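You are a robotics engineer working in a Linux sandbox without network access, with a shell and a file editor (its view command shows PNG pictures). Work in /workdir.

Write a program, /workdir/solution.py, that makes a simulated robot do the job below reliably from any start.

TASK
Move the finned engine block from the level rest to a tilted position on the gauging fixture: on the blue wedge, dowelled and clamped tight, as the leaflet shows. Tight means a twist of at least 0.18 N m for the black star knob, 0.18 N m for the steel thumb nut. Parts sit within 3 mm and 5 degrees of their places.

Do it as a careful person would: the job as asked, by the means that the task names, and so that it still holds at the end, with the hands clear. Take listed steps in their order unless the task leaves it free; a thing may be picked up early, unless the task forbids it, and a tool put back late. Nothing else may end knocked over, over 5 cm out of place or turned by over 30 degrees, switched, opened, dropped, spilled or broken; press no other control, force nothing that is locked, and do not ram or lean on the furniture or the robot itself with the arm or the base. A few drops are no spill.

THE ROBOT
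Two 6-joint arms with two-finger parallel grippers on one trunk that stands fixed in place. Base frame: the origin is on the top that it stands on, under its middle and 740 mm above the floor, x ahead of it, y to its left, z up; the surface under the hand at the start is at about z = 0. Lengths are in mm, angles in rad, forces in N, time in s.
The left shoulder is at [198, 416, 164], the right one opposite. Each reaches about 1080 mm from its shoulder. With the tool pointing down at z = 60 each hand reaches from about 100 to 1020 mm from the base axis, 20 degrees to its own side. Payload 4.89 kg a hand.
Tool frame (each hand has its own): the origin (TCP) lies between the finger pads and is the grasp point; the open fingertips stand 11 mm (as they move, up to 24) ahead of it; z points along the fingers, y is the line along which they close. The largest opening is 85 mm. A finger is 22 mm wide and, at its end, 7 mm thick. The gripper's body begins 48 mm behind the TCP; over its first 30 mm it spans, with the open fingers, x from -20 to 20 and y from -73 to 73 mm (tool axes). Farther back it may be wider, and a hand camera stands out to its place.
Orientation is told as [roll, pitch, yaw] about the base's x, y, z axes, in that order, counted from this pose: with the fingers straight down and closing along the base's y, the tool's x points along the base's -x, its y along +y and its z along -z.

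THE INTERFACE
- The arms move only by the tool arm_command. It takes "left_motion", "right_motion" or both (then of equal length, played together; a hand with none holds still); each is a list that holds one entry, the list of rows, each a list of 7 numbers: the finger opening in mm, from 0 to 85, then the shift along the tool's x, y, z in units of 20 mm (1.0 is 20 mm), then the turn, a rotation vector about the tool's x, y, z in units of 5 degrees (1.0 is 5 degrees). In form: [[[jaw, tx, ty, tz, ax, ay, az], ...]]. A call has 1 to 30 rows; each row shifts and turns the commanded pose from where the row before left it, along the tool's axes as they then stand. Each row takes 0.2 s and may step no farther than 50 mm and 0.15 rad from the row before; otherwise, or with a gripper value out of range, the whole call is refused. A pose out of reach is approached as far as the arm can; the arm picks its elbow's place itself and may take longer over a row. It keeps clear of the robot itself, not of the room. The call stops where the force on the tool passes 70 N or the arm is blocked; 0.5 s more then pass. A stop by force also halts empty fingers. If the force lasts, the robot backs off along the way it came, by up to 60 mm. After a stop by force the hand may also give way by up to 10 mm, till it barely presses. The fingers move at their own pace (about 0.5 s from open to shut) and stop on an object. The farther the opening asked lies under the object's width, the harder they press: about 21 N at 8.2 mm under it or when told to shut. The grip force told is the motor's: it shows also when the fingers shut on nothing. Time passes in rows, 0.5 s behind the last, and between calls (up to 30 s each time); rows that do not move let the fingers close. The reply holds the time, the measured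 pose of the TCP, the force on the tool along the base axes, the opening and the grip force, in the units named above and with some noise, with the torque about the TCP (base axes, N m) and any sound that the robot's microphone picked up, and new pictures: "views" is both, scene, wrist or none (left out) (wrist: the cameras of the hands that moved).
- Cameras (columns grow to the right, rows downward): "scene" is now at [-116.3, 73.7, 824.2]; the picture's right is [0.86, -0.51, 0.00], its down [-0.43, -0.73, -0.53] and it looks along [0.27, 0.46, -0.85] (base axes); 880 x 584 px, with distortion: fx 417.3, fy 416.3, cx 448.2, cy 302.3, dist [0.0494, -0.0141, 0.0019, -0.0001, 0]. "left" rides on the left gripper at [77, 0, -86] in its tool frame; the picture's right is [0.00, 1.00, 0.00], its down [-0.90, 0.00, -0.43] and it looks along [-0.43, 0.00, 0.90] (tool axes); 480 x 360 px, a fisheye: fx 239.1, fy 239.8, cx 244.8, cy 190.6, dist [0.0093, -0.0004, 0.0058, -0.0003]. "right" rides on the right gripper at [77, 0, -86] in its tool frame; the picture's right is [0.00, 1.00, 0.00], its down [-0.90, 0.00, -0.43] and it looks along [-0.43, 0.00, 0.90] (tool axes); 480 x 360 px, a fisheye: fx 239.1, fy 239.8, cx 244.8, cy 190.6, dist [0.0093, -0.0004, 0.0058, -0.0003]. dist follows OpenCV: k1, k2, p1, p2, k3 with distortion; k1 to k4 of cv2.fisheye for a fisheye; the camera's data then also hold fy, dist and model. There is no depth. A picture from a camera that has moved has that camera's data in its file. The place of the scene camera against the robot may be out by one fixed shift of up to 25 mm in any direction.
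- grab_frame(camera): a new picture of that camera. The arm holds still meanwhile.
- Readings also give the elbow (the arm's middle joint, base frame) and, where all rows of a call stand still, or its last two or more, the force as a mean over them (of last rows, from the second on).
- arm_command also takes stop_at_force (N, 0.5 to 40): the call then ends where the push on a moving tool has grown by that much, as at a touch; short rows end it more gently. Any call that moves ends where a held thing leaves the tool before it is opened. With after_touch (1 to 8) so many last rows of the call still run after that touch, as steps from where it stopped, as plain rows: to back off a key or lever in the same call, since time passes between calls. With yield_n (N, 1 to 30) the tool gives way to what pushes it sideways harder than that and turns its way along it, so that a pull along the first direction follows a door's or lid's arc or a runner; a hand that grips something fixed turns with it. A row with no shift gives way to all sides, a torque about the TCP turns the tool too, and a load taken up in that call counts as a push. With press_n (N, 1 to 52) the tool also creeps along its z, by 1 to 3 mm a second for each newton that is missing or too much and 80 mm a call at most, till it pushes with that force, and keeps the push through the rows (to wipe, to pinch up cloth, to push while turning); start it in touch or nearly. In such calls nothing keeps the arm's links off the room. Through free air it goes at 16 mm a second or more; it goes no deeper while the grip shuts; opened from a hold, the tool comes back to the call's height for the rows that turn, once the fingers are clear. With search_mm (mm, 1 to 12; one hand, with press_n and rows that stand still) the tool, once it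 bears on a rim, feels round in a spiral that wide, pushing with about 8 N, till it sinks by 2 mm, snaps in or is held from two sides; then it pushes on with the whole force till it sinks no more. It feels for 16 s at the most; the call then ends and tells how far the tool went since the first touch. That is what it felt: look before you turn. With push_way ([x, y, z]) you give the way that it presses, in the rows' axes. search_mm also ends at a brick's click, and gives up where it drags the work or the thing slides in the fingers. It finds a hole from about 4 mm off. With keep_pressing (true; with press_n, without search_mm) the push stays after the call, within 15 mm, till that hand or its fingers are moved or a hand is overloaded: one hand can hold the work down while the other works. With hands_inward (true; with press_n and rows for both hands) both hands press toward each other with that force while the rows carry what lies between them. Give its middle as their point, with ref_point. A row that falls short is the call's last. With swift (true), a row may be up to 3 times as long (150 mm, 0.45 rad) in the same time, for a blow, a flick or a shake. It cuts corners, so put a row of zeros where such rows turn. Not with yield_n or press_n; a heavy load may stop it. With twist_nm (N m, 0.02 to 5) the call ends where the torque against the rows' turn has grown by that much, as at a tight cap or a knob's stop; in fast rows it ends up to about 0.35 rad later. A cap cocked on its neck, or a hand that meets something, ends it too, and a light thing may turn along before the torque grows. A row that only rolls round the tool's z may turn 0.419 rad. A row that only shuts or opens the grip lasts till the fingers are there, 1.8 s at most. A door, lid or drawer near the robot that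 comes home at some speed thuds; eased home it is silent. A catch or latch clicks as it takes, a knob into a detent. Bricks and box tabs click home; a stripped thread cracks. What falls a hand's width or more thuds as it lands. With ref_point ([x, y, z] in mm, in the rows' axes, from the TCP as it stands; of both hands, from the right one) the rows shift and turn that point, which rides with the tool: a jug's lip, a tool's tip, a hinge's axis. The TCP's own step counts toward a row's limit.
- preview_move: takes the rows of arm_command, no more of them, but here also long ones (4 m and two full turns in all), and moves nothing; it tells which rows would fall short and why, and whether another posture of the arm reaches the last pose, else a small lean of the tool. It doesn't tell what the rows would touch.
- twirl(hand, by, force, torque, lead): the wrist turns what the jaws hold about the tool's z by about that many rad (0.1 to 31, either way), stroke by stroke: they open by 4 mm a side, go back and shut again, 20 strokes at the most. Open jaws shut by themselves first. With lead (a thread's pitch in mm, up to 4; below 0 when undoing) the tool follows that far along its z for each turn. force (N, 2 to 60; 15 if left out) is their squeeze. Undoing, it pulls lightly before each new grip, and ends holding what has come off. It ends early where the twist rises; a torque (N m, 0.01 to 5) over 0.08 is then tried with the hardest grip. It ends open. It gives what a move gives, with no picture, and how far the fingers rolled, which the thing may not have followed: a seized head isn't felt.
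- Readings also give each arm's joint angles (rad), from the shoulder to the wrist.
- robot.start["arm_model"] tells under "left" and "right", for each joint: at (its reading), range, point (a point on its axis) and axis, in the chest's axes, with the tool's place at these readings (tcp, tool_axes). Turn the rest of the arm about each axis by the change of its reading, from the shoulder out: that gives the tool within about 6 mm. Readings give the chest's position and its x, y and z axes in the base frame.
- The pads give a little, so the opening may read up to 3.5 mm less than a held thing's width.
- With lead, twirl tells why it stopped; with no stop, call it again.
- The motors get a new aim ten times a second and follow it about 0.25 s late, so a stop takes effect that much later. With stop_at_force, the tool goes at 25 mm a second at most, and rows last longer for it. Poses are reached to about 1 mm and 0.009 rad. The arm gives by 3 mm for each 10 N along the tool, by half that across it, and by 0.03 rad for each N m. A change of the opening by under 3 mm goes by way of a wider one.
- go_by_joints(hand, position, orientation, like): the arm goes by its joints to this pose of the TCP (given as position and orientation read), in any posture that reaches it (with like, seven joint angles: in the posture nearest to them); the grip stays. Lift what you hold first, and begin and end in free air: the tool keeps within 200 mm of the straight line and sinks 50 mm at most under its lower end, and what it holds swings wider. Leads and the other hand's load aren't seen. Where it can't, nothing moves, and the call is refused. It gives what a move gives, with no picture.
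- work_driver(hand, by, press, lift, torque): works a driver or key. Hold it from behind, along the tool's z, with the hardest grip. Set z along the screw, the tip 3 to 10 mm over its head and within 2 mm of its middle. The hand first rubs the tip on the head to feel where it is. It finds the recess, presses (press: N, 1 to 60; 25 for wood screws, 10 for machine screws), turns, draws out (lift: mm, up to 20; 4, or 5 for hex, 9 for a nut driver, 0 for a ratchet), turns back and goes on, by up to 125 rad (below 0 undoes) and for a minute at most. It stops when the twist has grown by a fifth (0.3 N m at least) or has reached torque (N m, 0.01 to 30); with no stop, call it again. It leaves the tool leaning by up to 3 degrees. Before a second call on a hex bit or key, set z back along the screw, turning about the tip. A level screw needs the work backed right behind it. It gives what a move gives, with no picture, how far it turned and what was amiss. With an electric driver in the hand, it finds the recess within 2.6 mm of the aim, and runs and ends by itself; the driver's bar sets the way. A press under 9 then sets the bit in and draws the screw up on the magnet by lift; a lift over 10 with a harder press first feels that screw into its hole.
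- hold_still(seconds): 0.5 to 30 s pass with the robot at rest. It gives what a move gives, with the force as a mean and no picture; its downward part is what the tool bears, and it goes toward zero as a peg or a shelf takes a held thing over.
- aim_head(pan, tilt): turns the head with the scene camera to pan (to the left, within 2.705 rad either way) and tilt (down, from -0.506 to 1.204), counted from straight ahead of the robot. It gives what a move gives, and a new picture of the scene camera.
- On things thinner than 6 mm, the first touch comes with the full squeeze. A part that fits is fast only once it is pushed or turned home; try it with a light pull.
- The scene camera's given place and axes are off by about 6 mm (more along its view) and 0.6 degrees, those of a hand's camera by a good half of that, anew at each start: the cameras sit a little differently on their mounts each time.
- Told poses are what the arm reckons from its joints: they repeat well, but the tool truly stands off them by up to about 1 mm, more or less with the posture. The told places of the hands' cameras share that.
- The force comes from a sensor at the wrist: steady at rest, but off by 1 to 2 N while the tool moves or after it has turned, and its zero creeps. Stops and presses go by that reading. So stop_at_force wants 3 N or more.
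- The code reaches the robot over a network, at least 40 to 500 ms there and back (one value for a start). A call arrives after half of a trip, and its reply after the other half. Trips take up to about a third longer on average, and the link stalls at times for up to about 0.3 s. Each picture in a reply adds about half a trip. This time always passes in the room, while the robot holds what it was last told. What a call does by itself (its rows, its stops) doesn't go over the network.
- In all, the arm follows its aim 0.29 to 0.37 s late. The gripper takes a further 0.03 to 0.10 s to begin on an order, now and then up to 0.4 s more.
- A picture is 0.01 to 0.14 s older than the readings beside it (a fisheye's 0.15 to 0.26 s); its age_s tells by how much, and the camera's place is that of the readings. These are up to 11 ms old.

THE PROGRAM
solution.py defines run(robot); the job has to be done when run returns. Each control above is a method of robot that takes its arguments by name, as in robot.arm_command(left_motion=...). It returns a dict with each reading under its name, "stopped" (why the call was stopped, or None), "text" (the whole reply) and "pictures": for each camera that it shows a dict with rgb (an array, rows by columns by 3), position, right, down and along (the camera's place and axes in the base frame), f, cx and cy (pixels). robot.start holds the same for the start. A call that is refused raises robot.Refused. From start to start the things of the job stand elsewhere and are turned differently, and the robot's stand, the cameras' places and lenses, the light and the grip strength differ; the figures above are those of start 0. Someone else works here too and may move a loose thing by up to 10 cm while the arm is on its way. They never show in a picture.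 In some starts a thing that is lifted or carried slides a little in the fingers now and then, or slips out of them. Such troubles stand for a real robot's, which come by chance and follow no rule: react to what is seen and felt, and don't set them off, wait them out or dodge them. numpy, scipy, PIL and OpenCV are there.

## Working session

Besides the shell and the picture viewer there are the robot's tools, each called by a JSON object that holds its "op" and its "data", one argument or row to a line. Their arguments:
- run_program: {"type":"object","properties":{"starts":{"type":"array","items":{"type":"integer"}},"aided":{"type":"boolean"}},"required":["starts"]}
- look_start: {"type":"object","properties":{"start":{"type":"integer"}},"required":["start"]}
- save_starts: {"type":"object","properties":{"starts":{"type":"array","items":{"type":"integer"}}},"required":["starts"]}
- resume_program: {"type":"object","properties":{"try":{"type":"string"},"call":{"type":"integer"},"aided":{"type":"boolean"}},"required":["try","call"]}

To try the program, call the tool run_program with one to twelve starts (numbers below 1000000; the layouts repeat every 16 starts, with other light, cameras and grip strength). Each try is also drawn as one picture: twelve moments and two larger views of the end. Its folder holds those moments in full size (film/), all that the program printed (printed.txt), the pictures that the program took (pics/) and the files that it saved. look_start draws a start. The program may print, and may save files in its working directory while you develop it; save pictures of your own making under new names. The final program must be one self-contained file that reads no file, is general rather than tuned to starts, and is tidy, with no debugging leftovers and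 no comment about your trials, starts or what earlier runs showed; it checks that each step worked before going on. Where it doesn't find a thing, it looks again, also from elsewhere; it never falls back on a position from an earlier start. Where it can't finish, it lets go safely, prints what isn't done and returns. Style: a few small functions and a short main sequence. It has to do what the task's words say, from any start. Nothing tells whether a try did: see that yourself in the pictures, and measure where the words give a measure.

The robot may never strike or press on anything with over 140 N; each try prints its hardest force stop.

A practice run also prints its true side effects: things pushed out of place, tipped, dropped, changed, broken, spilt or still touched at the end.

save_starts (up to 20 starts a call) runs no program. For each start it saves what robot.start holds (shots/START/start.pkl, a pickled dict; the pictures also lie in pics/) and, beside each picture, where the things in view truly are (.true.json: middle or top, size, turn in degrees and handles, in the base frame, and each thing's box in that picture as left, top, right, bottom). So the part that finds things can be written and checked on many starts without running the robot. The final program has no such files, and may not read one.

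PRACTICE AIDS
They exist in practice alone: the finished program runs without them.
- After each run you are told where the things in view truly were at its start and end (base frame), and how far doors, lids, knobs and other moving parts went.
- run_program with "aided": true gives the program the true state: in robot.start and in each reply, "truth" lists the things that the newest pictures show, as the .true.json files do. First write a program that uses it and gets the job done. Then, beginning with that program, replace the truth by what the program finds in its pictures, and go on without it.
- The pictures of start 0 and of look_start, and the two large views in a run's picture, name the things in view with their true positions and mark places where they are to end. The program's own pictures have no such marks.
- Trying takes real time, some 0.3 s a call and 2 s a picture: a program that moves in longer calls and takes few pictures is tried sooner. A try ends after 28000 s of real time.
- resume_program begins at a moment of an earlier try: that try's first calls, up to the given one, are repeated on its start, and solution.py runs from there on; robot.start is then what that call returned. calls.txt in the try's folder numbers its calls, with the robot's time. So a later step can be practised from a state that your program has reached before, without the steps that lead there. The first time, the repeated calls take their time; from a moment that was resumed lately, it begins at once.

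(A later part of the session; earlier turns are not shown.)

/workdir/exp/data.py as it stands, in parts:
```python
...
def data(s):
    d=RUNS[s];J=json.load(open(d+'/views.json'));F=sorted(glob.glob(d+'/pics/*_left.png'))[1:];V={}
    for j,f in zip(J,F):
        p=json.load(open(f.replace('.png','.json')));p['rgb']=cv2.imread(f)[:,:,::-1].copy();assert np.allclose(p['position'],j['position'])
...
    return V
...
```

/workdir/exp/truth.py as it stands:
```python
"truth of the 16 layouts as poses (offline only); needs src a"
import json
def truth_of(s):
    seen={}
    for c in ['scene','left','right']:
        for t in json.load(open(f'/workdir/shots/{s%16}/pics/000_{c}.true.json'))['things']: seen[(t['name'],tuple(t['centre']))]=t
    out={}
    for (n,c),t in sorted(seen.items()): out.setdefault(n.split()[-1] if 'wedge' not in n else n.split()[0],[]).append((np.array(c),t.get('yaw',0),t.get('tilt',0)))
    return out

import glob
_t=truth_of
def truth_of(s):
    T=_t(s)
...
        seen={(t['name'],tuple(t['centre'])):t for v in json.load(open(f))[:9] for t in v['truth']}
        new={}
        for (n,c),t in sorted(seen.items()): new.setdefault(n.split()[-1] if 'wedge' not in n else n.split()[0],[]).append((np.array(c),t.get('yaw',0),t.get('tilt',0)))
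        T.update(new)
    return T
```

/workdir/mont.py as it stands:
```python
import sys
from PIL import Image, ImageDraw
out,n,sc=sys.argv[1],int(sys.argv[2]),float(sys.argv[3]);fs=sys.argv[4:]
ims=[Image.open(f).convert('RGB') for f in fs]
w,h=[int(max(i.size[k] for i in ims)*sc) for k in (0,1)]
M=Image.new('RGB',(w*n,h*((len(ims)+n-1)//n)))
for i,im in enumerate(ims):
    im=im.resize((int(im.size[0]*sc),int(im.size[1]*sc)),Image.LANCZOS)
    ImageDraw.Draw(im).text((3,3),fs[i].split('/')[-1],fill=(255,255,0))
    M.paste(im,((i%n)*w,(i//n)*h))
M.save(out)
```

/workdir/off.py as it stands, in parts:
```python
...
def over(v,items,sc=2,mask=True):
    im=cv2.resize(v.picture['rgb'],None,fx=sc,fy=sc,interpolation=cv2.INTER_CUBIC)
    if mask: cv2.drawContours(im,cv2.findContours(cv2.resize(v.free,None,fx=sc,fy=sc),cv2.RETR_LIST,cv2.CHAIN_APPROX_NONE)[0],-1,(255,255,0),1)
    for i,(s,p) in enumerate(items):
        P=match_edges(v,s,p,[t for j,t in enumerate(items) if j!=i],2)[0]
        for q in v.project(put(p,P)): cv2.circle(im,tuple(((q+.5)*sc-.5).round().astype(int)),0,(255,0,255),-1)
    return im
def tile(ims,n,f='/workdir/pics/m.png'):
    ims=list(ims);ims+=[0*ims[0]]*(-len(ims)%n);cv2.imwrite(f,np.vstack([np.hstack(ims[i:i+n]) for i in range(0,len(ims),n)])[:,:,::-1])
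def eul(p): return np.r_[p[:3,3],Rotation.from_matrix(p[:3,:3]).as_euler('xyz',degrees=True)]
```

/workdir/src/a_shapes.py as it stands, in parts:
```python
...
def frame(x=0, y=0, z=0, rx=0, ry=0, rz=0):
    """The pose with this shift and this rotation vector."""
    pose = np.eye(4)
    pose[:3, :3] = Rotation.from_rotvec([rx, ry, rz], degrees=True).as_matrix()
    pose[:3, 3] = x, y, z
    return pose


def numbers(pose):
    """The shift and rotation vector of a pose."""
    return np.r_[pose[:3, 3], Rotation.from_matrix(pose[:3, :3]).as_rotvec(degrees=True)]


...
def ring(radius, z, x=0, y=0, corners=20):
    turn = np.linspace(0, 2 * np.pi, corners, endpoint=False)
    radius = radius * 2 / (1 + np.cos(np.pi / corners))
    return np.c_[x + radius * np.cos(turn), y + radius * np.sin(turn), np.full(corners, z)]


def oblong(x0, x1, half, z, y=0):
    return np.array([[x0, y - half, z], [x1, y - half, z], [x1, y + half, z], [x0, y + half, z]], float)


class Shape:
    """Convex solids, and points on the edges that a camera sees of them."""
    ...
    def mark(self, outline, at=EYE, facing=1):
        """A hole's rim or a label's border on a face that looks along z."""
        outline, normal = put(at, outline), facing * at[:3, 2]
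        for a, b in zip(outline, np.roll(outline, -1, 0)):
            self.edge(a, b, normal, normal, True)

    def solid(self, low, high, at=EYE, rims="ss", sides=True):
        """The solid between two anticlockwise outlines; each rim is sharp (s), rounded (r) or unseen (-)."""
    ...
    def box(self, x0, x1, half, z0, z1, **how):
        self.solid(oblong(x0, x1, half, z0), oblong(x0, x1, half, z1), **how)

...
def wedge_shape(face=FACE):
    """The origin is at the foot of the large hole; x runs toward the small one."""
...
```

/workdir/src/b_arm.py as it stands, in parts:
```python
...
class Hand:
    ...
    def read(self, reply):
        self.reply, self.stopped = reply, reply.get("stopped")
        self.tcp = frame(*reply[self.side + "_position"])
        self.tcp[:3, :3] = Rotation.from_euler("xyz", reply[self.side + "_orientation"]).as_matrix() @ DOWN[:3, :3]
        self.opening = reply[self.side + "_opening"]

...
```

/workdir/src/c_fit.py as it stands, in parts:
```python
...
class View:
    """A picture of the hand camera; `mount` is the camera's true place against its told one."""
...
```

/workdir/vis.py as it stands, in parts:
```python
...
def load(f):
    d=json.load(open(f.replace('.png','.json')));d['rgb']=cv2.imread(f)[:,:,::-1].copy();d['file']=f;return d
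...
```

```bash
cd /workdir; cat exp/common.py; cat exp/data.py; cat exp/offhand.py
```

```text
import time;T0=time.time()
np.set_printoptions(suppress=True,precision=2,linewidth=170)
LOG=open('log.txt','w')
def log(*a): print(*a,file=LOG,flush=True)
TABLE=Shape();TABLE.box(-900,1500,1500,-50,0,rims='--',sides=False)
WALL=Shape();WALL.solid(oblong(-2000,2000,200,0,590),oblong(-2000,2000,200,2000,590),rims='--',sides=False);WALL.solid(oblong(460,2000,200,0,400),oblong(460,2000,200,280,400),rims='--',sides=False)
FIX,WED,BLK,DOW=FIXTURE.shape,WEDGE.shape,BLOCK.shape,DOWEL.shape
def st(h,tag='',A=EYE):
    r=h.reply;s=h.side
    log(tag,'t%.0f r%.0f'%(r['t'],time.time()-T0),numbers(inv(A)@h.tcp)[:3],'F',A[:3,:3].T@r[s+'_ft_force'],'M',(A[:3,:3].T@r[s+'_moment']).round(3).tolist(),'jaw',r[s+'_opening'],r[s+'_grip_force'],h.stopped or '',r.get('sound',''))
def go(h,goal,things,load=None,jaw=None):
    p=h.route(h.tcp,goal,h.opening,things+[(TABLE,EYE),(WALL,fx)],load)
    if p is None: raise Trouble('no route %s'%numbers(goal))
    h.play(p);e=numbers(inv(goal)@h.tcp)
    log('go',len(p),e,h.stopped or '')
def park(robot):
    b=Hand(robot,'right');b.slide(frame(330,-100,380)@DOWN,40);b.slide(frame(330,-420,380,rz=-30)@DOWN,40);b.slide(frame(200,-760,380,rz=-90)@DOWN,40);log(b.reply['right_joint angles'],b.stopped)
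def grip(seat,w,lean,d): return seat@frame(ry=lean)@DOWN@frame(z=d-fingertip(w))
def best(base,G,turns,w,things,up,hs=(0,15,40)):
    P=np.array([base@frame(rz=t)@G for t in turns])
    L=np.array([np.minimum(H[0].leeway(frame(*up*k)@P,w,things),H[0].leeway(frame(*up*k)@P,w+16,things)) for k in hs])
    sc=np.where(L.min(0)>1,np.minimum(L,20).sum(0)-abs(joints_for(P)[:,5]),-99);i=sc.argmax();log('best',turns[i],L[:,i],joints_for(P)[i]);return P[i]
def pick(h,T,w,things,lift=40):
    h.jaw=min(85,w+16);go(h,T@frame(z=-55),things);h.snap();h.slide(T,stop_at_force=10);h.slide(T);st(h,'down',T);h.set_jaw(0);st(h,'shut',T);G=inv(T)@h.tcp
    h.slide(frame(z=lift)@T,8);h.read(h.robot.hold_still(seconds=.5));st(h,'lifted');h.snap();return frame(G[0,3],0,G[2,3])
def balls(shape,G):
    P=put(inv(G),shape.edges[::4,:3]);return np.c_[P,np.ones(len(P))]
def settle(h,goal,n=3):
    for i in range(n):
        h.slide(goal);log('  settle',numbers(inv(goal)@h.tcp))

def said(h): log('   >',' '.join(l for l in h.reply['text'].splitlines() if not l.startswith(('left_','right_','chest','head','t:','left joints'))))
def way(h,A): return (h.tcp[:3,:3].T@-A[:3,2]).tolist()
def insert(h,A,G,depth,press=8,search=4):
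    T=A@G;rel=A@frame(*G[:3,3]);up=lambda k:A@frame(z=k)@G
    h.slide(up(depth+4),8);h.slide(up(depth+3));st(h,'over',rel);h.snap()
    h.slide(up(-3),3,stop_at_force=4);st(h,'touch',rel)
    if (inv(rel)@h.tcp)[2,3]>2 and search:
        h.play([h.tcp]*2,press_n=press,search_mm=search,push_way=way(h,A));st(h,'search',rel);said(h)
    h.snap()
def turn(h,A,deg,step=7.5,**o):
    n=int(abs(deg)/step);return h.play([A@frame(rz=deg*(k+1)/n)@inv(A)@h.tcp for k in range(n)],**o)
fx=frame(285,560,rz=-90);w0=frame(260,284,rz=-90);w1=fx@frame(z=16);n1=w1@frame(160,0,8)
def twist(h,A):
    r=h.reply;M=np.array(r[h.side+'_moment'])+np.cross((h.tcp-A)[:3,3]/1000,r[h.side+'_ft_force']);return round(float(M@A[:3,2]),3)

H=[]
def hands(robot):
    h,b=Hand(robot,'left'),Hand(robot,'right');h.other,b.other=b,h;H[:]=h,b;return h,b
def folded(h,swing): return h.mirrored(skeleton(np.r_[swing,FOLDED,0][None])[0][0])
LEAF=Shape();LEAF.solid(oblong(-96,96,210,0),oblong(36,40,210,265),rims='--',sides=False)

def yaw_of(b,seat): return np.degrees(np.arctan2(*(inv(seat)@b.tcp@DOWN)[1::-1,0]))
def tighten(b,seat,z,yaw,w,strokes=30,torque=.35,off=6,span=130):
    at=lambda t,off=off:seat@frame(z=z,rz=yaw-t)@DOWN@frame(off)
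    def home(t1=0):
        t=(yaw-yaw_of(b,seat)+90)%360-90;b.play([at(u) for u in np.linspace(t,t1,int(abs(t-t1)/8)+2)]+[at(t1)]*2);b.slide(at(t1))
    b.jaw=w+10
    for t in (120,0):
        home(t);b.set_jaw(0);o=(inv(at(t))@b.tcp)[1,3];st(b,'centre %.2f'%o,seat);b.set_jaw(w+10);seat=frame(*o*at(t)[:3,1])@seat
    T=np.linspace(0,span,7)
    for k in range(strokes):
        ok=b.play([at(t) for t in (0,*T[1:],span,span,*T[-2::-1])],[0]*8+[w+10]*7,start=at(0),twist_nm=.17,swift=True);st(b,'stroke %d %.3f %.2f'%(k,twist(b,seat),b.joints()[5]),seat)
        if ok: continue
        b.set_jaw(w+10);home();b.slide(at(0,0))
        for i in range(3):
            a=b.joints()[5];b.read(b.robot.twirl(hand=b.side,by=.62,force=20,torque=torque,lead=1.25));st(b,'twirl from %.2f to %.2f'%(a,b.joints()[5]),seat);said(b);s=b.stopped
            b.slide(at(0,0),degrees=8)
            if not s: break
        else: return
        home()
"loader for survey runs"
RUNS={int(d.split('start')[1]):d for d in sorted(glob.glob('/workdir/runs/03[013]_start*')) if d[-2:] not in('24','88')}
def data(s):
    d=RUNS[s];J=json.load(open(d+'/views.json'));F=sorted(glob.glob(d+'/pics/*_left.png'))[1:];V={}
    for j,f in zip(J,F):
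        p=json.load(open(f.replace('.png','.json')));p['rgb']=cv2.imread(f)[:,:,::-1].copy();assert np.allclose(p['position'],j['position'])
        hh=mk(joints_for(np.array(j['tcp'])));v=View(p,np.array(j['tcp']),j['opening'],np.vstack([a.balls() for a in hh]));v.file=f;v.truth=j['truth'];V.setdefault(j['tag'].split()[-1],[]).append(v)
    return V
def fx_of(s):
    c=truth_of(s)['blue'][0][0];return frame(c[0]+25,c[1]+373,rz=-90)
exec(open('/workdir/off.py').read())
os.chdir('/tmp');exec(open('/workdir/exp/common.py').read());exec(open('/workdir/exp/truth.py').read());os.chdir('/workdir')
log=print
class R: pass
def mk(jl=np.r_[1,FOLDED,0],jr=np.r_[1,FOLDED,0]):
    r=R();r.start={}
    for s,j,fl in(('left',jl,EYE),('right',jr,MIRROR)):
        T=fl@skeleton(np.array(j)[None])[0][0]@fl
        r.start[s+'_position']=T[:3,3];r.start[s+'_orientation']=Rotation.from_matrix(T[:3,:3]@DOWN[:3,:3]).as_euler('xyz');r.start[s+'_opening']=85;r.start[s+'_joint angles']=np.insert(j,2,0)
    return hands(r)
```

```bash
cd /workdir; cat exp/m5.py; echo ------; cat exp/m6.py; echo ------; cat exp/s1.py; echo -----; cat /tmp/t2.py
```

```text
def plan(h,kind,pose,seat,things,up):
    R=[]
    for c,G in kind.grips:
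        a,sa=roomiest(h,kind,pose,G,things,40*UP)
        if sa<-50: continue
        b,sb=roomiest(h,kind,seat,G,things,up*(kind.sink+15));R.append((sa+sb-c,c,a,b,G))
    R.sort(key=lambda r:-r[0]);log(kind.name,[(round(float(r[0]),1),round(r[1],1)) for r in R[:6]]);return R[0]
def move(h,kind,pose,seat,things,press=0):
    up=seat[:3,2];sc,c,a,b,G=plan(h,kind,pose,seat,things,up)
    if sc<-50: raise Trouble('no plan '+kind.name)
    h.jaw=kind.width+SPREAD;go(h,a@frame(z=-BACK_OFF),things+[(kind.shape,pose)]);h.snap();h.slide(a,stop_at_force=10);h.slide(a);st(h,'down',a);f0=h.reply['left_ft_force'][2];h.set_jaw(0);st(h,'shut',a);D=inv(a)@h.tcp
    h.slide(frame(z=40)@a,8);h.read(h.robot.hold_still(seconds=.5));st(h,'lifted %.1f'%(f0-h.reply['left_ft_force'][2]));h.snap()
    b=b@frame(D[0,3],0,D[2,3]);at=lambda k:frame(*up*k)@b;rel=frame(*b[:3,3])@frame(rx=numbers(seat)[3]*0);rel[:3,:3]=seat[:3,:3]
    go(h,at(kind.sink+15),things,balls(kind.shape,G));h.slide(at(kind.sink+4));h.slide(at(kind.sink+3));st(h,'over',rel);h.snap()
    h.slide(at(-4),4,stop_at_force=5);st(h,'touch',rel)
    if press: h.play([h.tcp]*6,press_n=press,push_way=way(h,seat));st(h,'press',rel)
    if kind is KNOB: return
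    h.snap();h.set_jaw(kind.width+12);st(h,'open',rel);h.slide(h.tcp@frame(z=-BACK_OFF));h.snap()
TH=[(FIX,fx),(WED,w1),(NUT.shape,n1),(WED,frame(365,284,rz=-90)),(LEAF,frame(546,481,rz=-6))]
def run(robot):
    h,b=hands(robot);h.jaw=24
    F=w1@FACE;bl=frame(384,658,rz=87);s1,s2=F@frame(-39,0,-12),F@frame(39,0,-12)
    move(h,BLOCK,bl,F,TH+[(DOW,s1),(DOW,s2)],8)
    move(h,DISC,frame(205,791),F@frame(z=73),TH+[(BLK,F)],5)
    move(h,KNOB,frame(504,749),F@frame(z=88),TH+[(BLK,F),(DISC.shape,F@frame(z=73))])
    h.snap()
------
def run(robot):
    h,b=hands(robot);h.jaw=0;w=38
    F=w1@FACE;seat=F@frame(z=88);rel=inv(seat)@h.tcp;yaw=yaw_of(h,seat);log(numbers(rel),yaw,h.joints())
    TH=[(FIX,fx),(WED,w1),(BLK,F),(DISC.shape,F@frame(z=73)),(LEAF,frame(546,481,rz=-6))]
    z=13+fingertip(w);at=lambda t,d=0:seat@frame(z=z-d,rz=yaw-t)@DOWN
    T=np.arange(-180,181,20);log(T,h.leeway(np.array([at(t) for t in T]),w+12,TH))
    h.set_jaw(w+12);h.snap();h.slide(at(-60));h.slide(at(-60));h.snap()
    span=180;T=np.linspace(-60,span-60,9)
    for k in range(18):
        P=[at(-60)]+[at(t,(t+60)/span*1.2) for t in T[1:]]+[at(T[-1],1.2)]*2+[at(t) for t in T[-2::-1]]
        ok=h.play(P,[0]*10+[w+12]*9,start=at(-60),twist_nm=.17,swift=True);st(h,'stroke %d %.3f %.2f'%(k,twist(h,seat),h.joints()[5]),seat)
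        if k%4==0: h.snap()
        if not ok: break
    for p in range(3):
        h.set_jaw(w+12);h.slide(at(-60),degrees=8);h.slide(at(-60));h.snap();m0=twist(h,seat);h.set_jaw(0);st(h,'shut',seat);M=[]
        for i in range(12):
            h.play([at(-60+3*(i+1))],start=at(-60+3*i));M.append(twist(h,seat))
            if abs(M[-1])>.4: break
        log('steps',m0,M,h.opening)
    h.set_jaw(w+12);h.snap();h.slide(h.tcp@frame(z=-60));h.snap()
------
import json
SLAB=Shape();SLAB.box(-900,1500,1500,-50,80,rims='--',sides=False);SLAB.box(400,1500,1500,0,270,rims='--',sides=False)
SURVEY=[(190,930),(400,950),(450,720),(260,740),(380,500),(380,300),(280,120),(430,0),(320,-200)]
TILTS=[(0,EYE)]+[(l,frame(rx=l*np.cos(a),ry=l*np.sin(a))) for l in (12,24,36) for a in np.arange(8)*np.pi/4]
def travel(h,T,things):
    p=h.route(h.tcp,T,h.opening,things)
    if p is None: log('no route',numbers(T));return False
    h.play(np.concatenate([p,p[-1:]]));return True
def look_at(h,point,d,yaw,things,lean=0):
    C=[(abs(l-lean)/4+abs(dy)/10,frame(*point)@t@frame(rz=yaw+dy)@DOWN@frame(z=-d)) for l,t in TILTS for dy in (0,-20,20,-45,45)]
    P=np.array([c[1] for c in C]);L=h.leeway(P,85,things);sc=np.minimum(L,15)-[c[0] for c in C]
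    for i in np.argsort(-sc)[:4]:
        if L[i]>8 and travel(h,P[i],things): return True
    return False
def run(robot):
    h,b=hands(robot);out=[];truth={}
    def shot(tag):
        r=robot.grab_frame(camera='left');log(list(r)) if not out else 0
        for t in r['truth']: truth.setdefault(t['name'],{})[tuple(np.round(np.array(t['centre'])/15))]=t
        out.append(dict(tag=tag,tcp=h.tcp.tolist(),opening=h.opening,truth=r['truth'],position=list(map(float,r['pictures']['left']['position']))));json.dump(out,open('views.json','w'))
    b.park();st(b);log(b.joints());h.park();st(h);log(h.joints())
    for x,y in SURVEY[::-1]:
        travel(h,frame(x,y,310,ry=10)@DOWN,[(SLAB,EYE)]);shot('survey')
    one=lambda n:list(truth[n].values())[0]
    c=one('blue tilt wedge')['centre'];fx=frame(c[0]+25,c[1]+373,rz=-90);lf=one('leaflet');bl=one('finned engine block')
    B=Shape();B.box(-60,60,60,0,bl['foot_top_z'][1])
    S=Shape();S.box(-900,1500,1500,-50,40,rims='--',sides=False)
    TH=[(S,EYE),(WALL,fx),(LEAF,frame(*lf['centre'][:2],rz=lf['yaw']+90)),(B,frame(*bl['centre'][:2])),(WED,fx@frame(276,-25)),(WED,fx@frame(276,80))]
    for yaw,lean in ((-135,0),(-45,0),(45,0),(135,0),(90,30),(-30,30)):
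        if look_at(h,put(fx,np.array([[60,0,16]]))[0],130,yaw,TH,lean): shot('fixture')
    for yaw in (-60,60):
        if look_at(h,bl['centre'],130,yaw,TH): shot('block')
    for n in ('steel dowel','steel thumb nut','brass clamp disc','black star knob'):
        for t in list(truth.get(n,{}).values())[:2]:
            if look_at(h,t['centre'],75,0,TH): shot(n)
    travel(h,frame(380,500,310,ry=10)@DOWN,TH);shot('end')
-----
import os;os.environ['SRC']='abcde'
exec(open('/workdir/exp/offhand.py').read());exec(open('/workdir/exp/data.py').read())
import pickle;M=pickle.load(open('/workdir/exp/mounts.pkl','rb'))
WEDGE.rests=[frame(-82)]
def attitudes(kind,step):
    out=[]
    for rest in kind.rests:
        for yaw in np.arange(0,360,step):
            p=frame(rz=yaw)@rest
            if not any(np.allclose(p@np.array(kind.turns),o,atol=.1,rtol=0) for o in []) and not (out and (abs((p@np.array(kind.turns))[:,None]-np.array(out)).max((2,3))<.01).any()): out.append(p)
    return out
for s in list(RUNS)[int(sys.argv[1])::2]:
    if s not in M: continue
    V=data(s)['survey'];View.mount,f=M[s];T=truth_of(s);tint=bench_tint(V)
    bare=[(v.free>0)&(norm(v.tint-tint,axis=2)<.06)&(abs(v.grain)<.15) for v in V]
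    loc=put(inv(f),CELLS.reshape(-1,3));C=CELLS.reshape(-1,3).copy();C[(abs(loc[:,0]-20)<200)&(abs(loc[:,1])<60),2]=16
    lf=frame(*T['leaflet'][0][0][:2],rz=T['leaflet'][0][1]);ll=put(inv(lf),C)
    C=C[(loc[:,0]<500)&(loc[:,0]>-570)&(loc[:,1]<350)&~((abs(ll[:,0])<215)&(ll[:,1]>-100))&(norm(C[:,:2]-[60,420],axis=1)>85)]
    for kind,key,warm,step,zs in((DOWEL,'dowel',0,15,(6,32)),(NUT,'nut',0,30,(12,)),(DISC,'disc',.7,30,(10,)),(KNOB,'knob',0,30,(20,)),(BLOCK,'block',0,7.5,(30,)),(WEDGE,'blue',-.6,4,(20,))):
        t0=time.time();ok=np.zeros(len(C),bool)
        for z in zs:
            n=k=0
            for v,b in zip(V,bare):
                px=v.project(C+z*UP);fr=sample(v.free,px);t=sample(v.tint,px);n=n+fr;k=k+(fr>0)*~sample(b,px)*(abs(t[:,0]-t[:,1]-warm)<.4)
            ok|=k>.6*n
        S=C[ok]
        if kind.width<40 and kind is not WEDGE: S=(S[:,None]+np.array([[-1,-1,0],[1,-1,0],[-1,1,0],[1,1,0]])).reshape(-1,3)
        if kind is BLOCK: S=np.vstack([S,S+8*UP])
        A=attitudes(kind,step);R=search(kind.shape,A,S,V);D=[]
        mid=np.vstack(kind.shape.corners);mid=(mid.min(0)+mid.max(0))[None]/2
        for sc,p in R:
            c=put(p,mid)[0]
            if all(norm(c[:2]-d[1][:2])>20 for d in D): D.append((sc,c,min(norm(c[:2]-t[0][:2]) for t in T[key]),p[2,2]))
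            if len(D)==2+len(T[key]): break
        print(s,key,len(S),len(A),'%.0fs'%(time.time()-t0),' '.join('%.2f%s'%(sc,'(OK %.0f u%.0f)'%(e,u) if e<22 else '(%d,%d)'%tuple(c[:2])) for sc,c,e,u in D),flush=True)
```

View /workdir/start0/pics/000_scene.png

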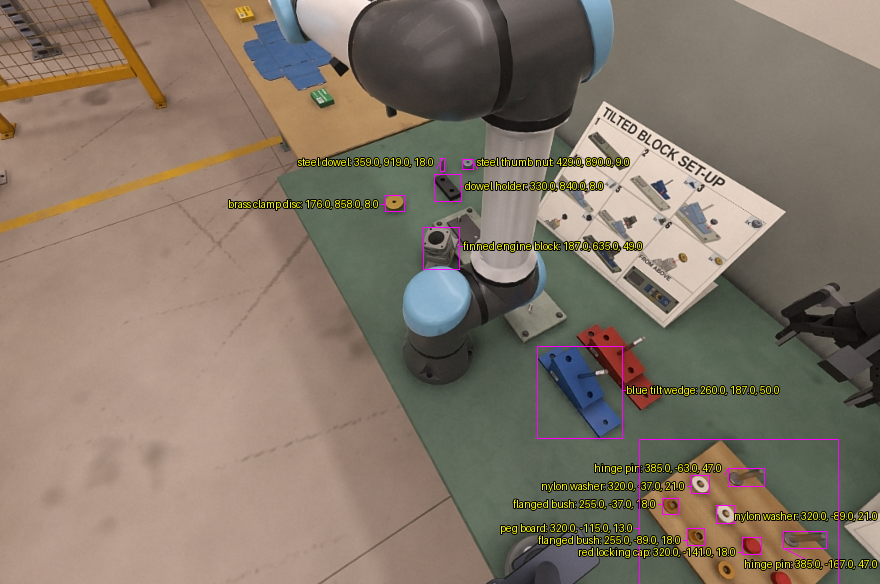

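```bash
cd /workdir; cat off.py; cat exp/truth.py; ls runs; python3 - <<'E'
import os,glob
os.environ['SRC']='abcde'
exec(open('/workdir/exp/offhand.py').read());exec(open('/workdir/exp/data.py').read())
F=sorted(glob.glob(RUNS[27]+'/pics/*_left.png'))[1:10]
os.system('python3 mont.py pics/m.png 3 1 '+' '.join(F))
E
```

```text
"offline helpers"
import json,glob,sys,os,time
exec(''.join(open('/workdir/src/'+f).read() for f in sorted(os.listdir('/workdir/src')) if f[0] in os.environ.get('SRC','abcd')))
np.set_printoptions(suppress=True,precision=2,linewidth=170)
from lib import CAM,CAMR
def loadv(f,opening=85):
    d=json.load(open(f.replace('.png','.json')));d['rgb']=cv2.imread(f)[:,:,::-1].copy()
    R=Rotation.from_matrix(np.transpose([d[k] for k in("right","down","along")])).as_matrix()@CAMR.T;T=np.eye(4);T[:3,:3]=R;T[:3,3]=d['position']-R@CAM
    v=View(d,T,opening,[]);v.file=f;return v
def over(v,items,sc=2,mask=True):
    im=cv2.resize(v.picture['rgb'],None,fx=sc,fy=sc,interpolation=cv2.INTER_CUBIC)
    if mask: cv2.drawContours(im,cv2.findContours(cv2.resize(v.free,None,fx=sc,fy=sc),cv2.RETR_LIST,cv2.CHAIN_APPROX_NONE)[0],-1,(255,255,0),1)
    for i,(s,p) in enumerate(items):
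        P=match_edges(v,s,p,[t for j,t in enumerate(items) if j!=i],2)[0]
        for q in v.project(put(p,P)): cv2.circle(im,tuple(((q+.5)*sc-.5).round().astype(int)),0,(255,0,255),-1)
    return im
def tile(ims,n,f='/workdir/pics/m.png'):
    ims=list(ims);ims+=[0*ims[0]]*(-len(ims)%n);cv2.imwrite(f,np.vstack([np.hstack(ims[i:i+n]) for i in range(0,len(ims),n)])[:,:,::-1])
def eul(p): return np.r_[p[:3,3],Rotation.from_matrix(p[:3,:3]).as_euler('xyz',degrees=True)]
"truth of the 16 layouts as poses (offline only); needs src a"
import json
def truth_of(s):
    seen={}
    for c in ['scene','left','right']:
        for t in json.load(open(f'/workdir/shots/{s%16}/pics/000_{c}.true.json'))['things']: seen[(t['name'],tuple(t['centre']))]=t
    out={}
    for (n,c),t in sorted(seen.items()): out.setdefault(n.split()[-1] if 'wedge' not in n else n.split()[0],[]).append((np.array(c),t.get('yaw',0),t.get('tilt',0)))
    return out

import glob
_t=truth_of
def truth_of(s):
    T=_t(s)
    for f in glob.glob('/workdir/runs/03[013]_start%d/views.json'%(s%16+16))*(s%16!=8):
        seen={(t['name'],tuple(t['centre'])):t for v in json.load(open(f))[:9] for t in v['truth']}
        new={}
        for (n,c),t in sorted(seen.items()): new.setdefault(n.split()[-1] if 'wedge' not in n else n.split()[0],[]).append((np.array(c),t.get('yaw',0),t.get('tilt',0)))
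        T.update(new)
    return T
002_start1
003_start15
004_start15
005_start15
006_start1
006_start10
007_start0
007_start6
008_start0
008_start6
009_start3
010_start2
011_start2
012_start2
013_start2
014_start2
015_start2
016_start6
017_start2
018_start2
019_start2
020_start2
021_start2
022_start2
023_start2
024_start2
025_start2
026_start2
027_start2
028_start2
029_start16
029_start17
030_start16
030_start17
031_start18
031_start19
031_start20
031_start22
031_start24
031_start26
031_start27
031_start28
031_start31
033_start21
033_start88
034_start88
```

View /workdir/pics/m.png

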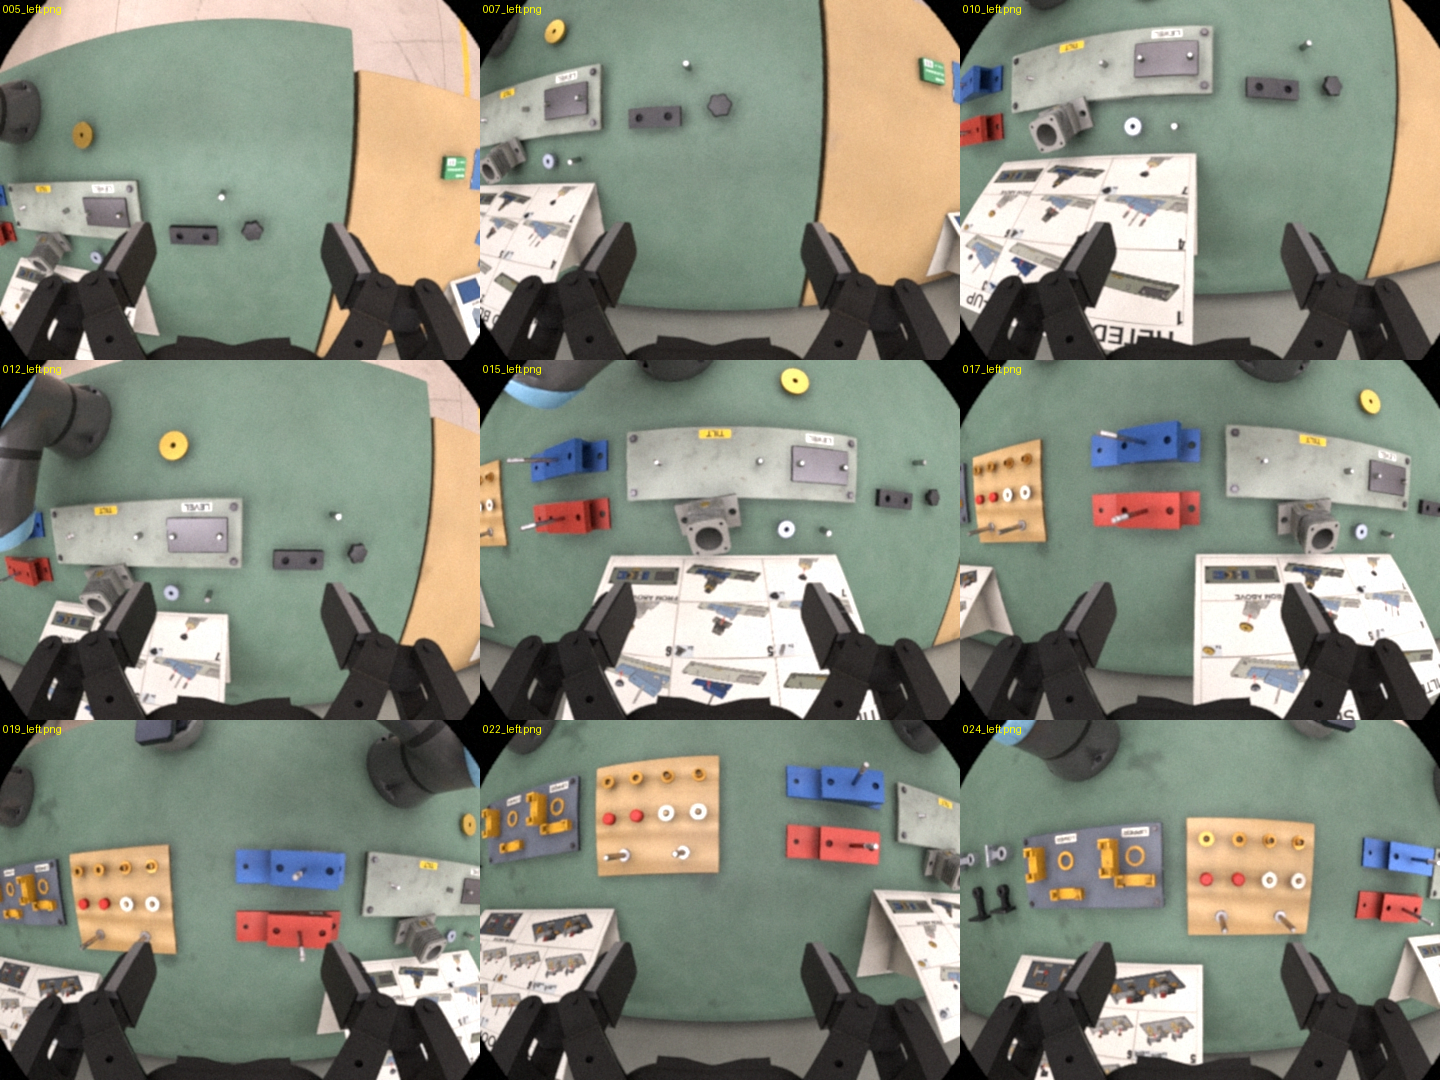

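```bash
cd /workdir; python3 - <<'E'
import os,glob
os.environ['SRC']='abcde'
exec(open('/workdir/exp/offhand.py').read());exec(open('/workdir/exp/data.py').read())
for s in range(16):
    T=truth_of(s)
    print(s,' | '.join(k+' '+';'.join('%d,%d,%d y%d t%d'%(*c,y,t) for c,y,t in T[k]) for k in ('block','dowel','nut','disc','knob','holder','leaflet') if k in T))
E
```

```text
0 block 187,635,49 y42 t11 | dowel 359,919,18 y-111 t0;388,710,18 y-152 t0 | nut 429,890,9 y172 t0 | disc 176,858,8 y133 t0 | knob 411,653,13 y-5 t0 | holder 330,840,8 y-90 t0 | leaflet 588,437,133 y-84 t0
1 block 231,825,28 y39 t90 | dowel 451,708,18 y122 t0;496,904,18 y91 t0 | nut 256,890,9 y-83 t0 | disc 421,641,8 y-38 t0 | knob 156,908,13 y110 t0 | holder 330,840,8 y-90 t0 | leaflet 597,573,133 y-91 t0
2 block 384,658,39 y87 t0 | dowel 163,714,18 y-36 t0;195,674,18 y22 t0 | nut 193,894,9 y-135 t0 | disc 205,791,8 y100 t0 | knob 504,749,13 y162 t0 | holder 330,840,8 y-90 t0 | leaflet 546,481,133 y-96 t0
3 block 280,692,63 y142 t0 | dowel 189,632,18 y123 t0;222,800,18 y-53 t0 | nut 187,870,9 y82 t0 | disc 403,949,8 y78 t0 | knob 84,720,13 y-105 t0 | holder 330,840,8 y-90 t0 | leaflet 550,426,133 y-90 t0
4 block 262,455,55 y-68 t0 | dowel 96,815,18 y-149 t0;167,551,18 y-80 t0 | nut 499,737,9 y52 t0 | disc 158,776,8 y-163 t0 | knob 170,624,13 y51 t0 | holder 330,840,8 y-90 t0 | leaflet 530,404,133 y-93 t0
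5 block 243,480,55 y60 t0 | dowel 399,1041,18 y149 t0;445,631,18 y-90 t0 | nut 242,867,9 y-52 t0 | disc 99,656,8 y-73 t0 | knob 519,921,13 y-7 t0 | holder 330,840,8 y-90 t0 | leaflet 581,514,133 y-91 t0
6 block 441,760,28 y-86 t90 | dowel 226,963,18 y96 t0;389,600,18 y68 t0 | nut 504,825,9 y38 t0 | disc 75,765,8 y-72 t0 | knob 301,848,13 y117 t0 | holder 341,752,8 y-78 t0 | leaflet 565,513,133 y-87 t0
7 block 319,512,55 y-69 t0 | dowel 248,983,18 y92 t0;358,772,18 y-174 t0 | nut 169,654,9 y152 t0 | disc 403,929,8 y101 t0 | knob 53,703,13 y7 t0 | holder 330,840,8 y-90 t0
8 block 260,488,55 y0 t0 | dowel 73,735,18 y-146 t0;356,622,18 y-174 t0 | nut 374,982,9 y61 t0 | disc 403,910,8 y147 t0 | knob 137,773,13 y111 t0 | holder 330,840,8 y-90 t0 | leaflet 501,604,133 y-94 t0
9 block 321,515,55 y-45 t0 | dowel 173,700,18 y168 t0;389,626,18 y67 t0 | nut 482,966,9 y-21 t0 | disc 204,891,8 y-13 t0 | knob 432,758,13 y123 t0 | holder 330,840,8 y-90 t0
10 block 272,934,39 y92 t0 | dowel 123,593,18 y-66 t0;379,550,6 y102 t90 | nut 102,656,9 y8 t0 | disc 430,608,8 y159 t0 | knob 186,787,13 y80 t0 | holder 330,840,8 y-90 t0 | leaflet 583,485,133 y-92 t0
11 block 383,481,46 y-80 t21 | dowel 248,897,18 y103 t0;397,680,18 y-76 t0 | nut 395,609,9 y-148 t0 | disc 134,625,8 y-137 t0 | knob 314,949,13 y8 t0 | holder 330,840,8 y-90 t0 | leaflet 540,503,133 y-90 t0
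12 block 419,679,28 y-79 t90 | dowel 143,648,18 y-68 t0;336,928,18 y142 t0 | nut 121,596,9 y114 t0 | disc 402,916,8 y-147 t0 | knob 436,809,13 y-120 t0 | holder 330,840,8 y-90 t0 | leaflet 606,529,133 y-86 t0
13 block 334,475,55 y-27 t0 | dowel 226,891,18 y-44 t0;329,945,18 y-92 t0 | nut 228,784,9 y-145 t0 | disc 402,629,8 y-28 t0 | knob 426,805,13 y-85 t0 | holder 330,840,8 y-90 t0
14 block 243,525,55 y-58 t0 | dowel 221,936,18 y37 t0;248,856,18 y-146 t0 | nut 129,693,9 y-114 t0 | disc 380,953,8 y-175 t0 | knob 405,632,13 y180 t0 | holder 330,840,8 y-90 t0
15 block 281,473,49 y-142 t11 | dowel 286,558,18 y63 t0;397,193,18 y47 t0 | nut 427,264,9 y146 t0 | disc 97,244,8 y-161 t0 | knob 470,487,13 y170 t0 | holder 330,440,8 y-90 t0 | leaflet 614,139,133 y-90 t0
```

```bash
cd /workdir; cat > /tmp/t3.py <<'E'
import os;os.environ['SRC']='abcde'
exec(open('/workdir/exp/offhand.py').read());exec(open('/workdir/exp/data.py').read())
import pickle;M=pickle.load(open('/workdir/exp/mounts.pkl','rb'))
def leaf(front=-96,top=38,h=265,half=210,back=96):
    s=Shape();s.solid(oblong(front,back,half,0),oblong(top-1,top+1,half,h));return s
def holder():
    s=Shape();s.box(-45,45,17,0,16)
    for x in(-22,22): s.mark(ring(6.4,16,x))
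    return s
for s in (16,18,27):
    V=data(s);View.mount,f=M[s];T=truth_of(s);S=V['survey'];print(s,T['red'],T['blue'],T['holder'],T['leaflet'])
    for ang,z in ((10,36),(10,40),(10,44),(15,40),(15,44),(12,40),(30,50)):
        p,sh=fit(wedge_shape(frame(70,0,z,ry=ang)),f@frame(276,80),S+V['fixture'],(4,4,.1,.01,.01,1));print(' red',ang,z,round(sh,2),eul(p))
    hp=frame(*T['holder'][0][0][:2],rz=T['holder'][0][1]);hp,sh=fit(holder(),hp,S,(4,4,.1,.01,.01,3));print(' holder',sh,eul(hp))
    lp=frame(*T['leaflet'][0][0][:2],rz=T['leaflet'][0][1]+90)
    for k in ({},dict(top=20),dict(top=0),dict(top=50),dict(half=205),dict(half=215)):
        q,sh=fit(leaf(**k),lp,S,(10,10,.1,.01,.01,3),reaches=(8,6,4,3,2,1.5));print(' leaf',k,round(sh,2),numbers(inv(lp)@q))
    if s==18: tile([over(v,[(wedge_shape(frame(70,0,40,ry=10)),f@frame(276,80)),(holder(),hp),(leaf(),lp)],2,False) for v in (S[2],S[4],S[5],S[7])],2)
E
python3 /tmp/t3.py
```

```text
16 [(array([365., 194.,  58.]), -90.0, 10)] [(array([260., 187.,  50.]), -90.0, 20)] [(array([330., 840.,   8.]), -90.0, 0)] [(array([588., 437., 133.]), -84.0, 0)]
 red 10 36 0.79 [364.79 283.66   0.16  -0.07   0.   -89.95]
 red 10 40 0.68 [364.71 283.3    0.14  -0.07   0.   -89.93]
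 red 10 44 0.63 [364.55 283.34   0.15  -0.07   0.   -89.89]
 red 15 40 0.67 [364.65 283.25   0.14  -0.07   0.   -89.89]
 red 15 44 0.63 [364.61 283.21   0.16  -0.07   0.   -89.9 ]
 red 12 40 0.69 [364.67 283.31   0.14  -0.07   0.   -89.91]
 red 30 50 0.59 [364.53 283.67   0.18  -0.07   0.   -89.85]
 holder 0.7103994830412887 [329.71 839.32   0.     0.     0.   -89.98]
 leaf {} 0.63 [ 1.18 -2.08  0.04 -0.    0.   -0.2 ]
 leaf {'top': 20} 0.59 [ 1.23 -2.12  0.02 -0.    0.   -0.17]
 leaf {'top': 0} 0.55 [ 1.24 -2.14  0.01  0.    0.   -0.17]
 leaf {'top': 50} 0.55 [ 1.2  -2.38  0.03  0.    0.   -0.14]
 leaf {'half': 205} 0.58 [ 1.27  2.97  0.01  0.    0.   -0.15]
 leaf {'half': 215} 0.59 [ 1.25 -7.    0.02  0.    0.   -0.15]
18 [(array([365., 194.,  58.]), -90.0, 10)] [(array([260., 187.,  50.]), -90.0, 20)] [(array([330., 840.,   8.]), -90.0, 0)] [(array([546., 481., 133.]), -96.0, 0)]
 red 10 36 0.82 [365.3  284.2   -0.44  -0.04   0.09 -90.09]
 red 10 40 0.73 [365.09 284.01  -0.49  -0.04   0.09 -90.07]
 red 10 44 0.64 [365.09 284.27  -0.46  -0.04   0.09 -90.05]
 red 15 40 0.7 [365.14 284.09  -0.47  -0.04   0.09 -90.06]
 red 15 44 0.65 [365.2  284.    -0.46  -0.04   0.09 -90.11]
 red 12 40 0.74 [365.07 284.15  -0.48  -0.04   0.09 -90.05]
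 red 30 50 0.6 [365.12 284.26  -0.43  -0.04   0.09 -90.06]
 holder 0.8138644712913946 [330.52 839.1   -0.     0.     0.   -90.14]
 leaf {} 0.72 [ 1.21 -0.63  0.06 -0.    0.    0.08]
 leaf {'top': 20} 0.68 [ 1.24 -0.59  0.06 -0.    0.    0.1 ]
 leaf {'top': 0} 0.66 [ 1.24 -0.48  0.06 -0.    0.    0.08]
 leaf {'top': 50} 0.75 [ 1.04 -0.87  0.08  0.    0.    0.08]
 leaf {'half': 205} 0.65 [ 1.22  4.79  0.04 -0.    0.    0.09]
 leaf {'half': 215} 0.62 [ 1.27 -5.29  0.05 -0.    0.    0.08]
27 [(array([365., 194.,  58.]), -90.0, 10)] [(array([260., 187.,  50.]), -90.0, 20)] [(array([330., 840.,   8.]), -90.0, 0)] [(array([540., 503., 133.]), -90.0, 0)]
 red 10 36 0.75 [363.72 286.19   0.34   0.03  -0.01 -90.07]
 red 10 40 0.68 [363.57 286.32   0.28   0.03  -0.01 -90.05]
 red 10 44 0.61 [363.38 286.21   0.31   0.03  -0.01 -89.97]
 red 15 40 0.67 [363.45 286.06   0.28   0.03  -0.01 -89.94]
 red 15 44 0.63 [363.53 286.03   0.3    0.03  -0.01 -90.01]
 red 12 40 0.68 [363.52 286.27   0.28   0.03  -0.01 -90.  ]
 red 30 50 0.58 [363.68 286.57   0.34   0.03  -0.01 -90.01]
 holder 0.7689106836739688 [329.87 840.36  -0.01   0.     0.   -90.18]
 leaf {} 0.59 [-0.85  0.32  0.03 -0.    0.    0.14]
 leaf {'top': 20} 0.57 [-0.85  0.78  0.03  0.    0.    0.16]
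 leaf {'top': 0} 0.53 [-0.83  0.99  0.03 -0.    0.    0.16]
 leaf {'top': 50} 0.6 [-0.88  0.6   0.03  0.    0.    0.19]
 leaf {'half': 205} 0.53 [-0.8   6.    0.02 -0.    0.    0.13]
 leaf {'half': 215} 0.53 [-0.78 -3.91  0.02 -0.    0.    0.14]
```

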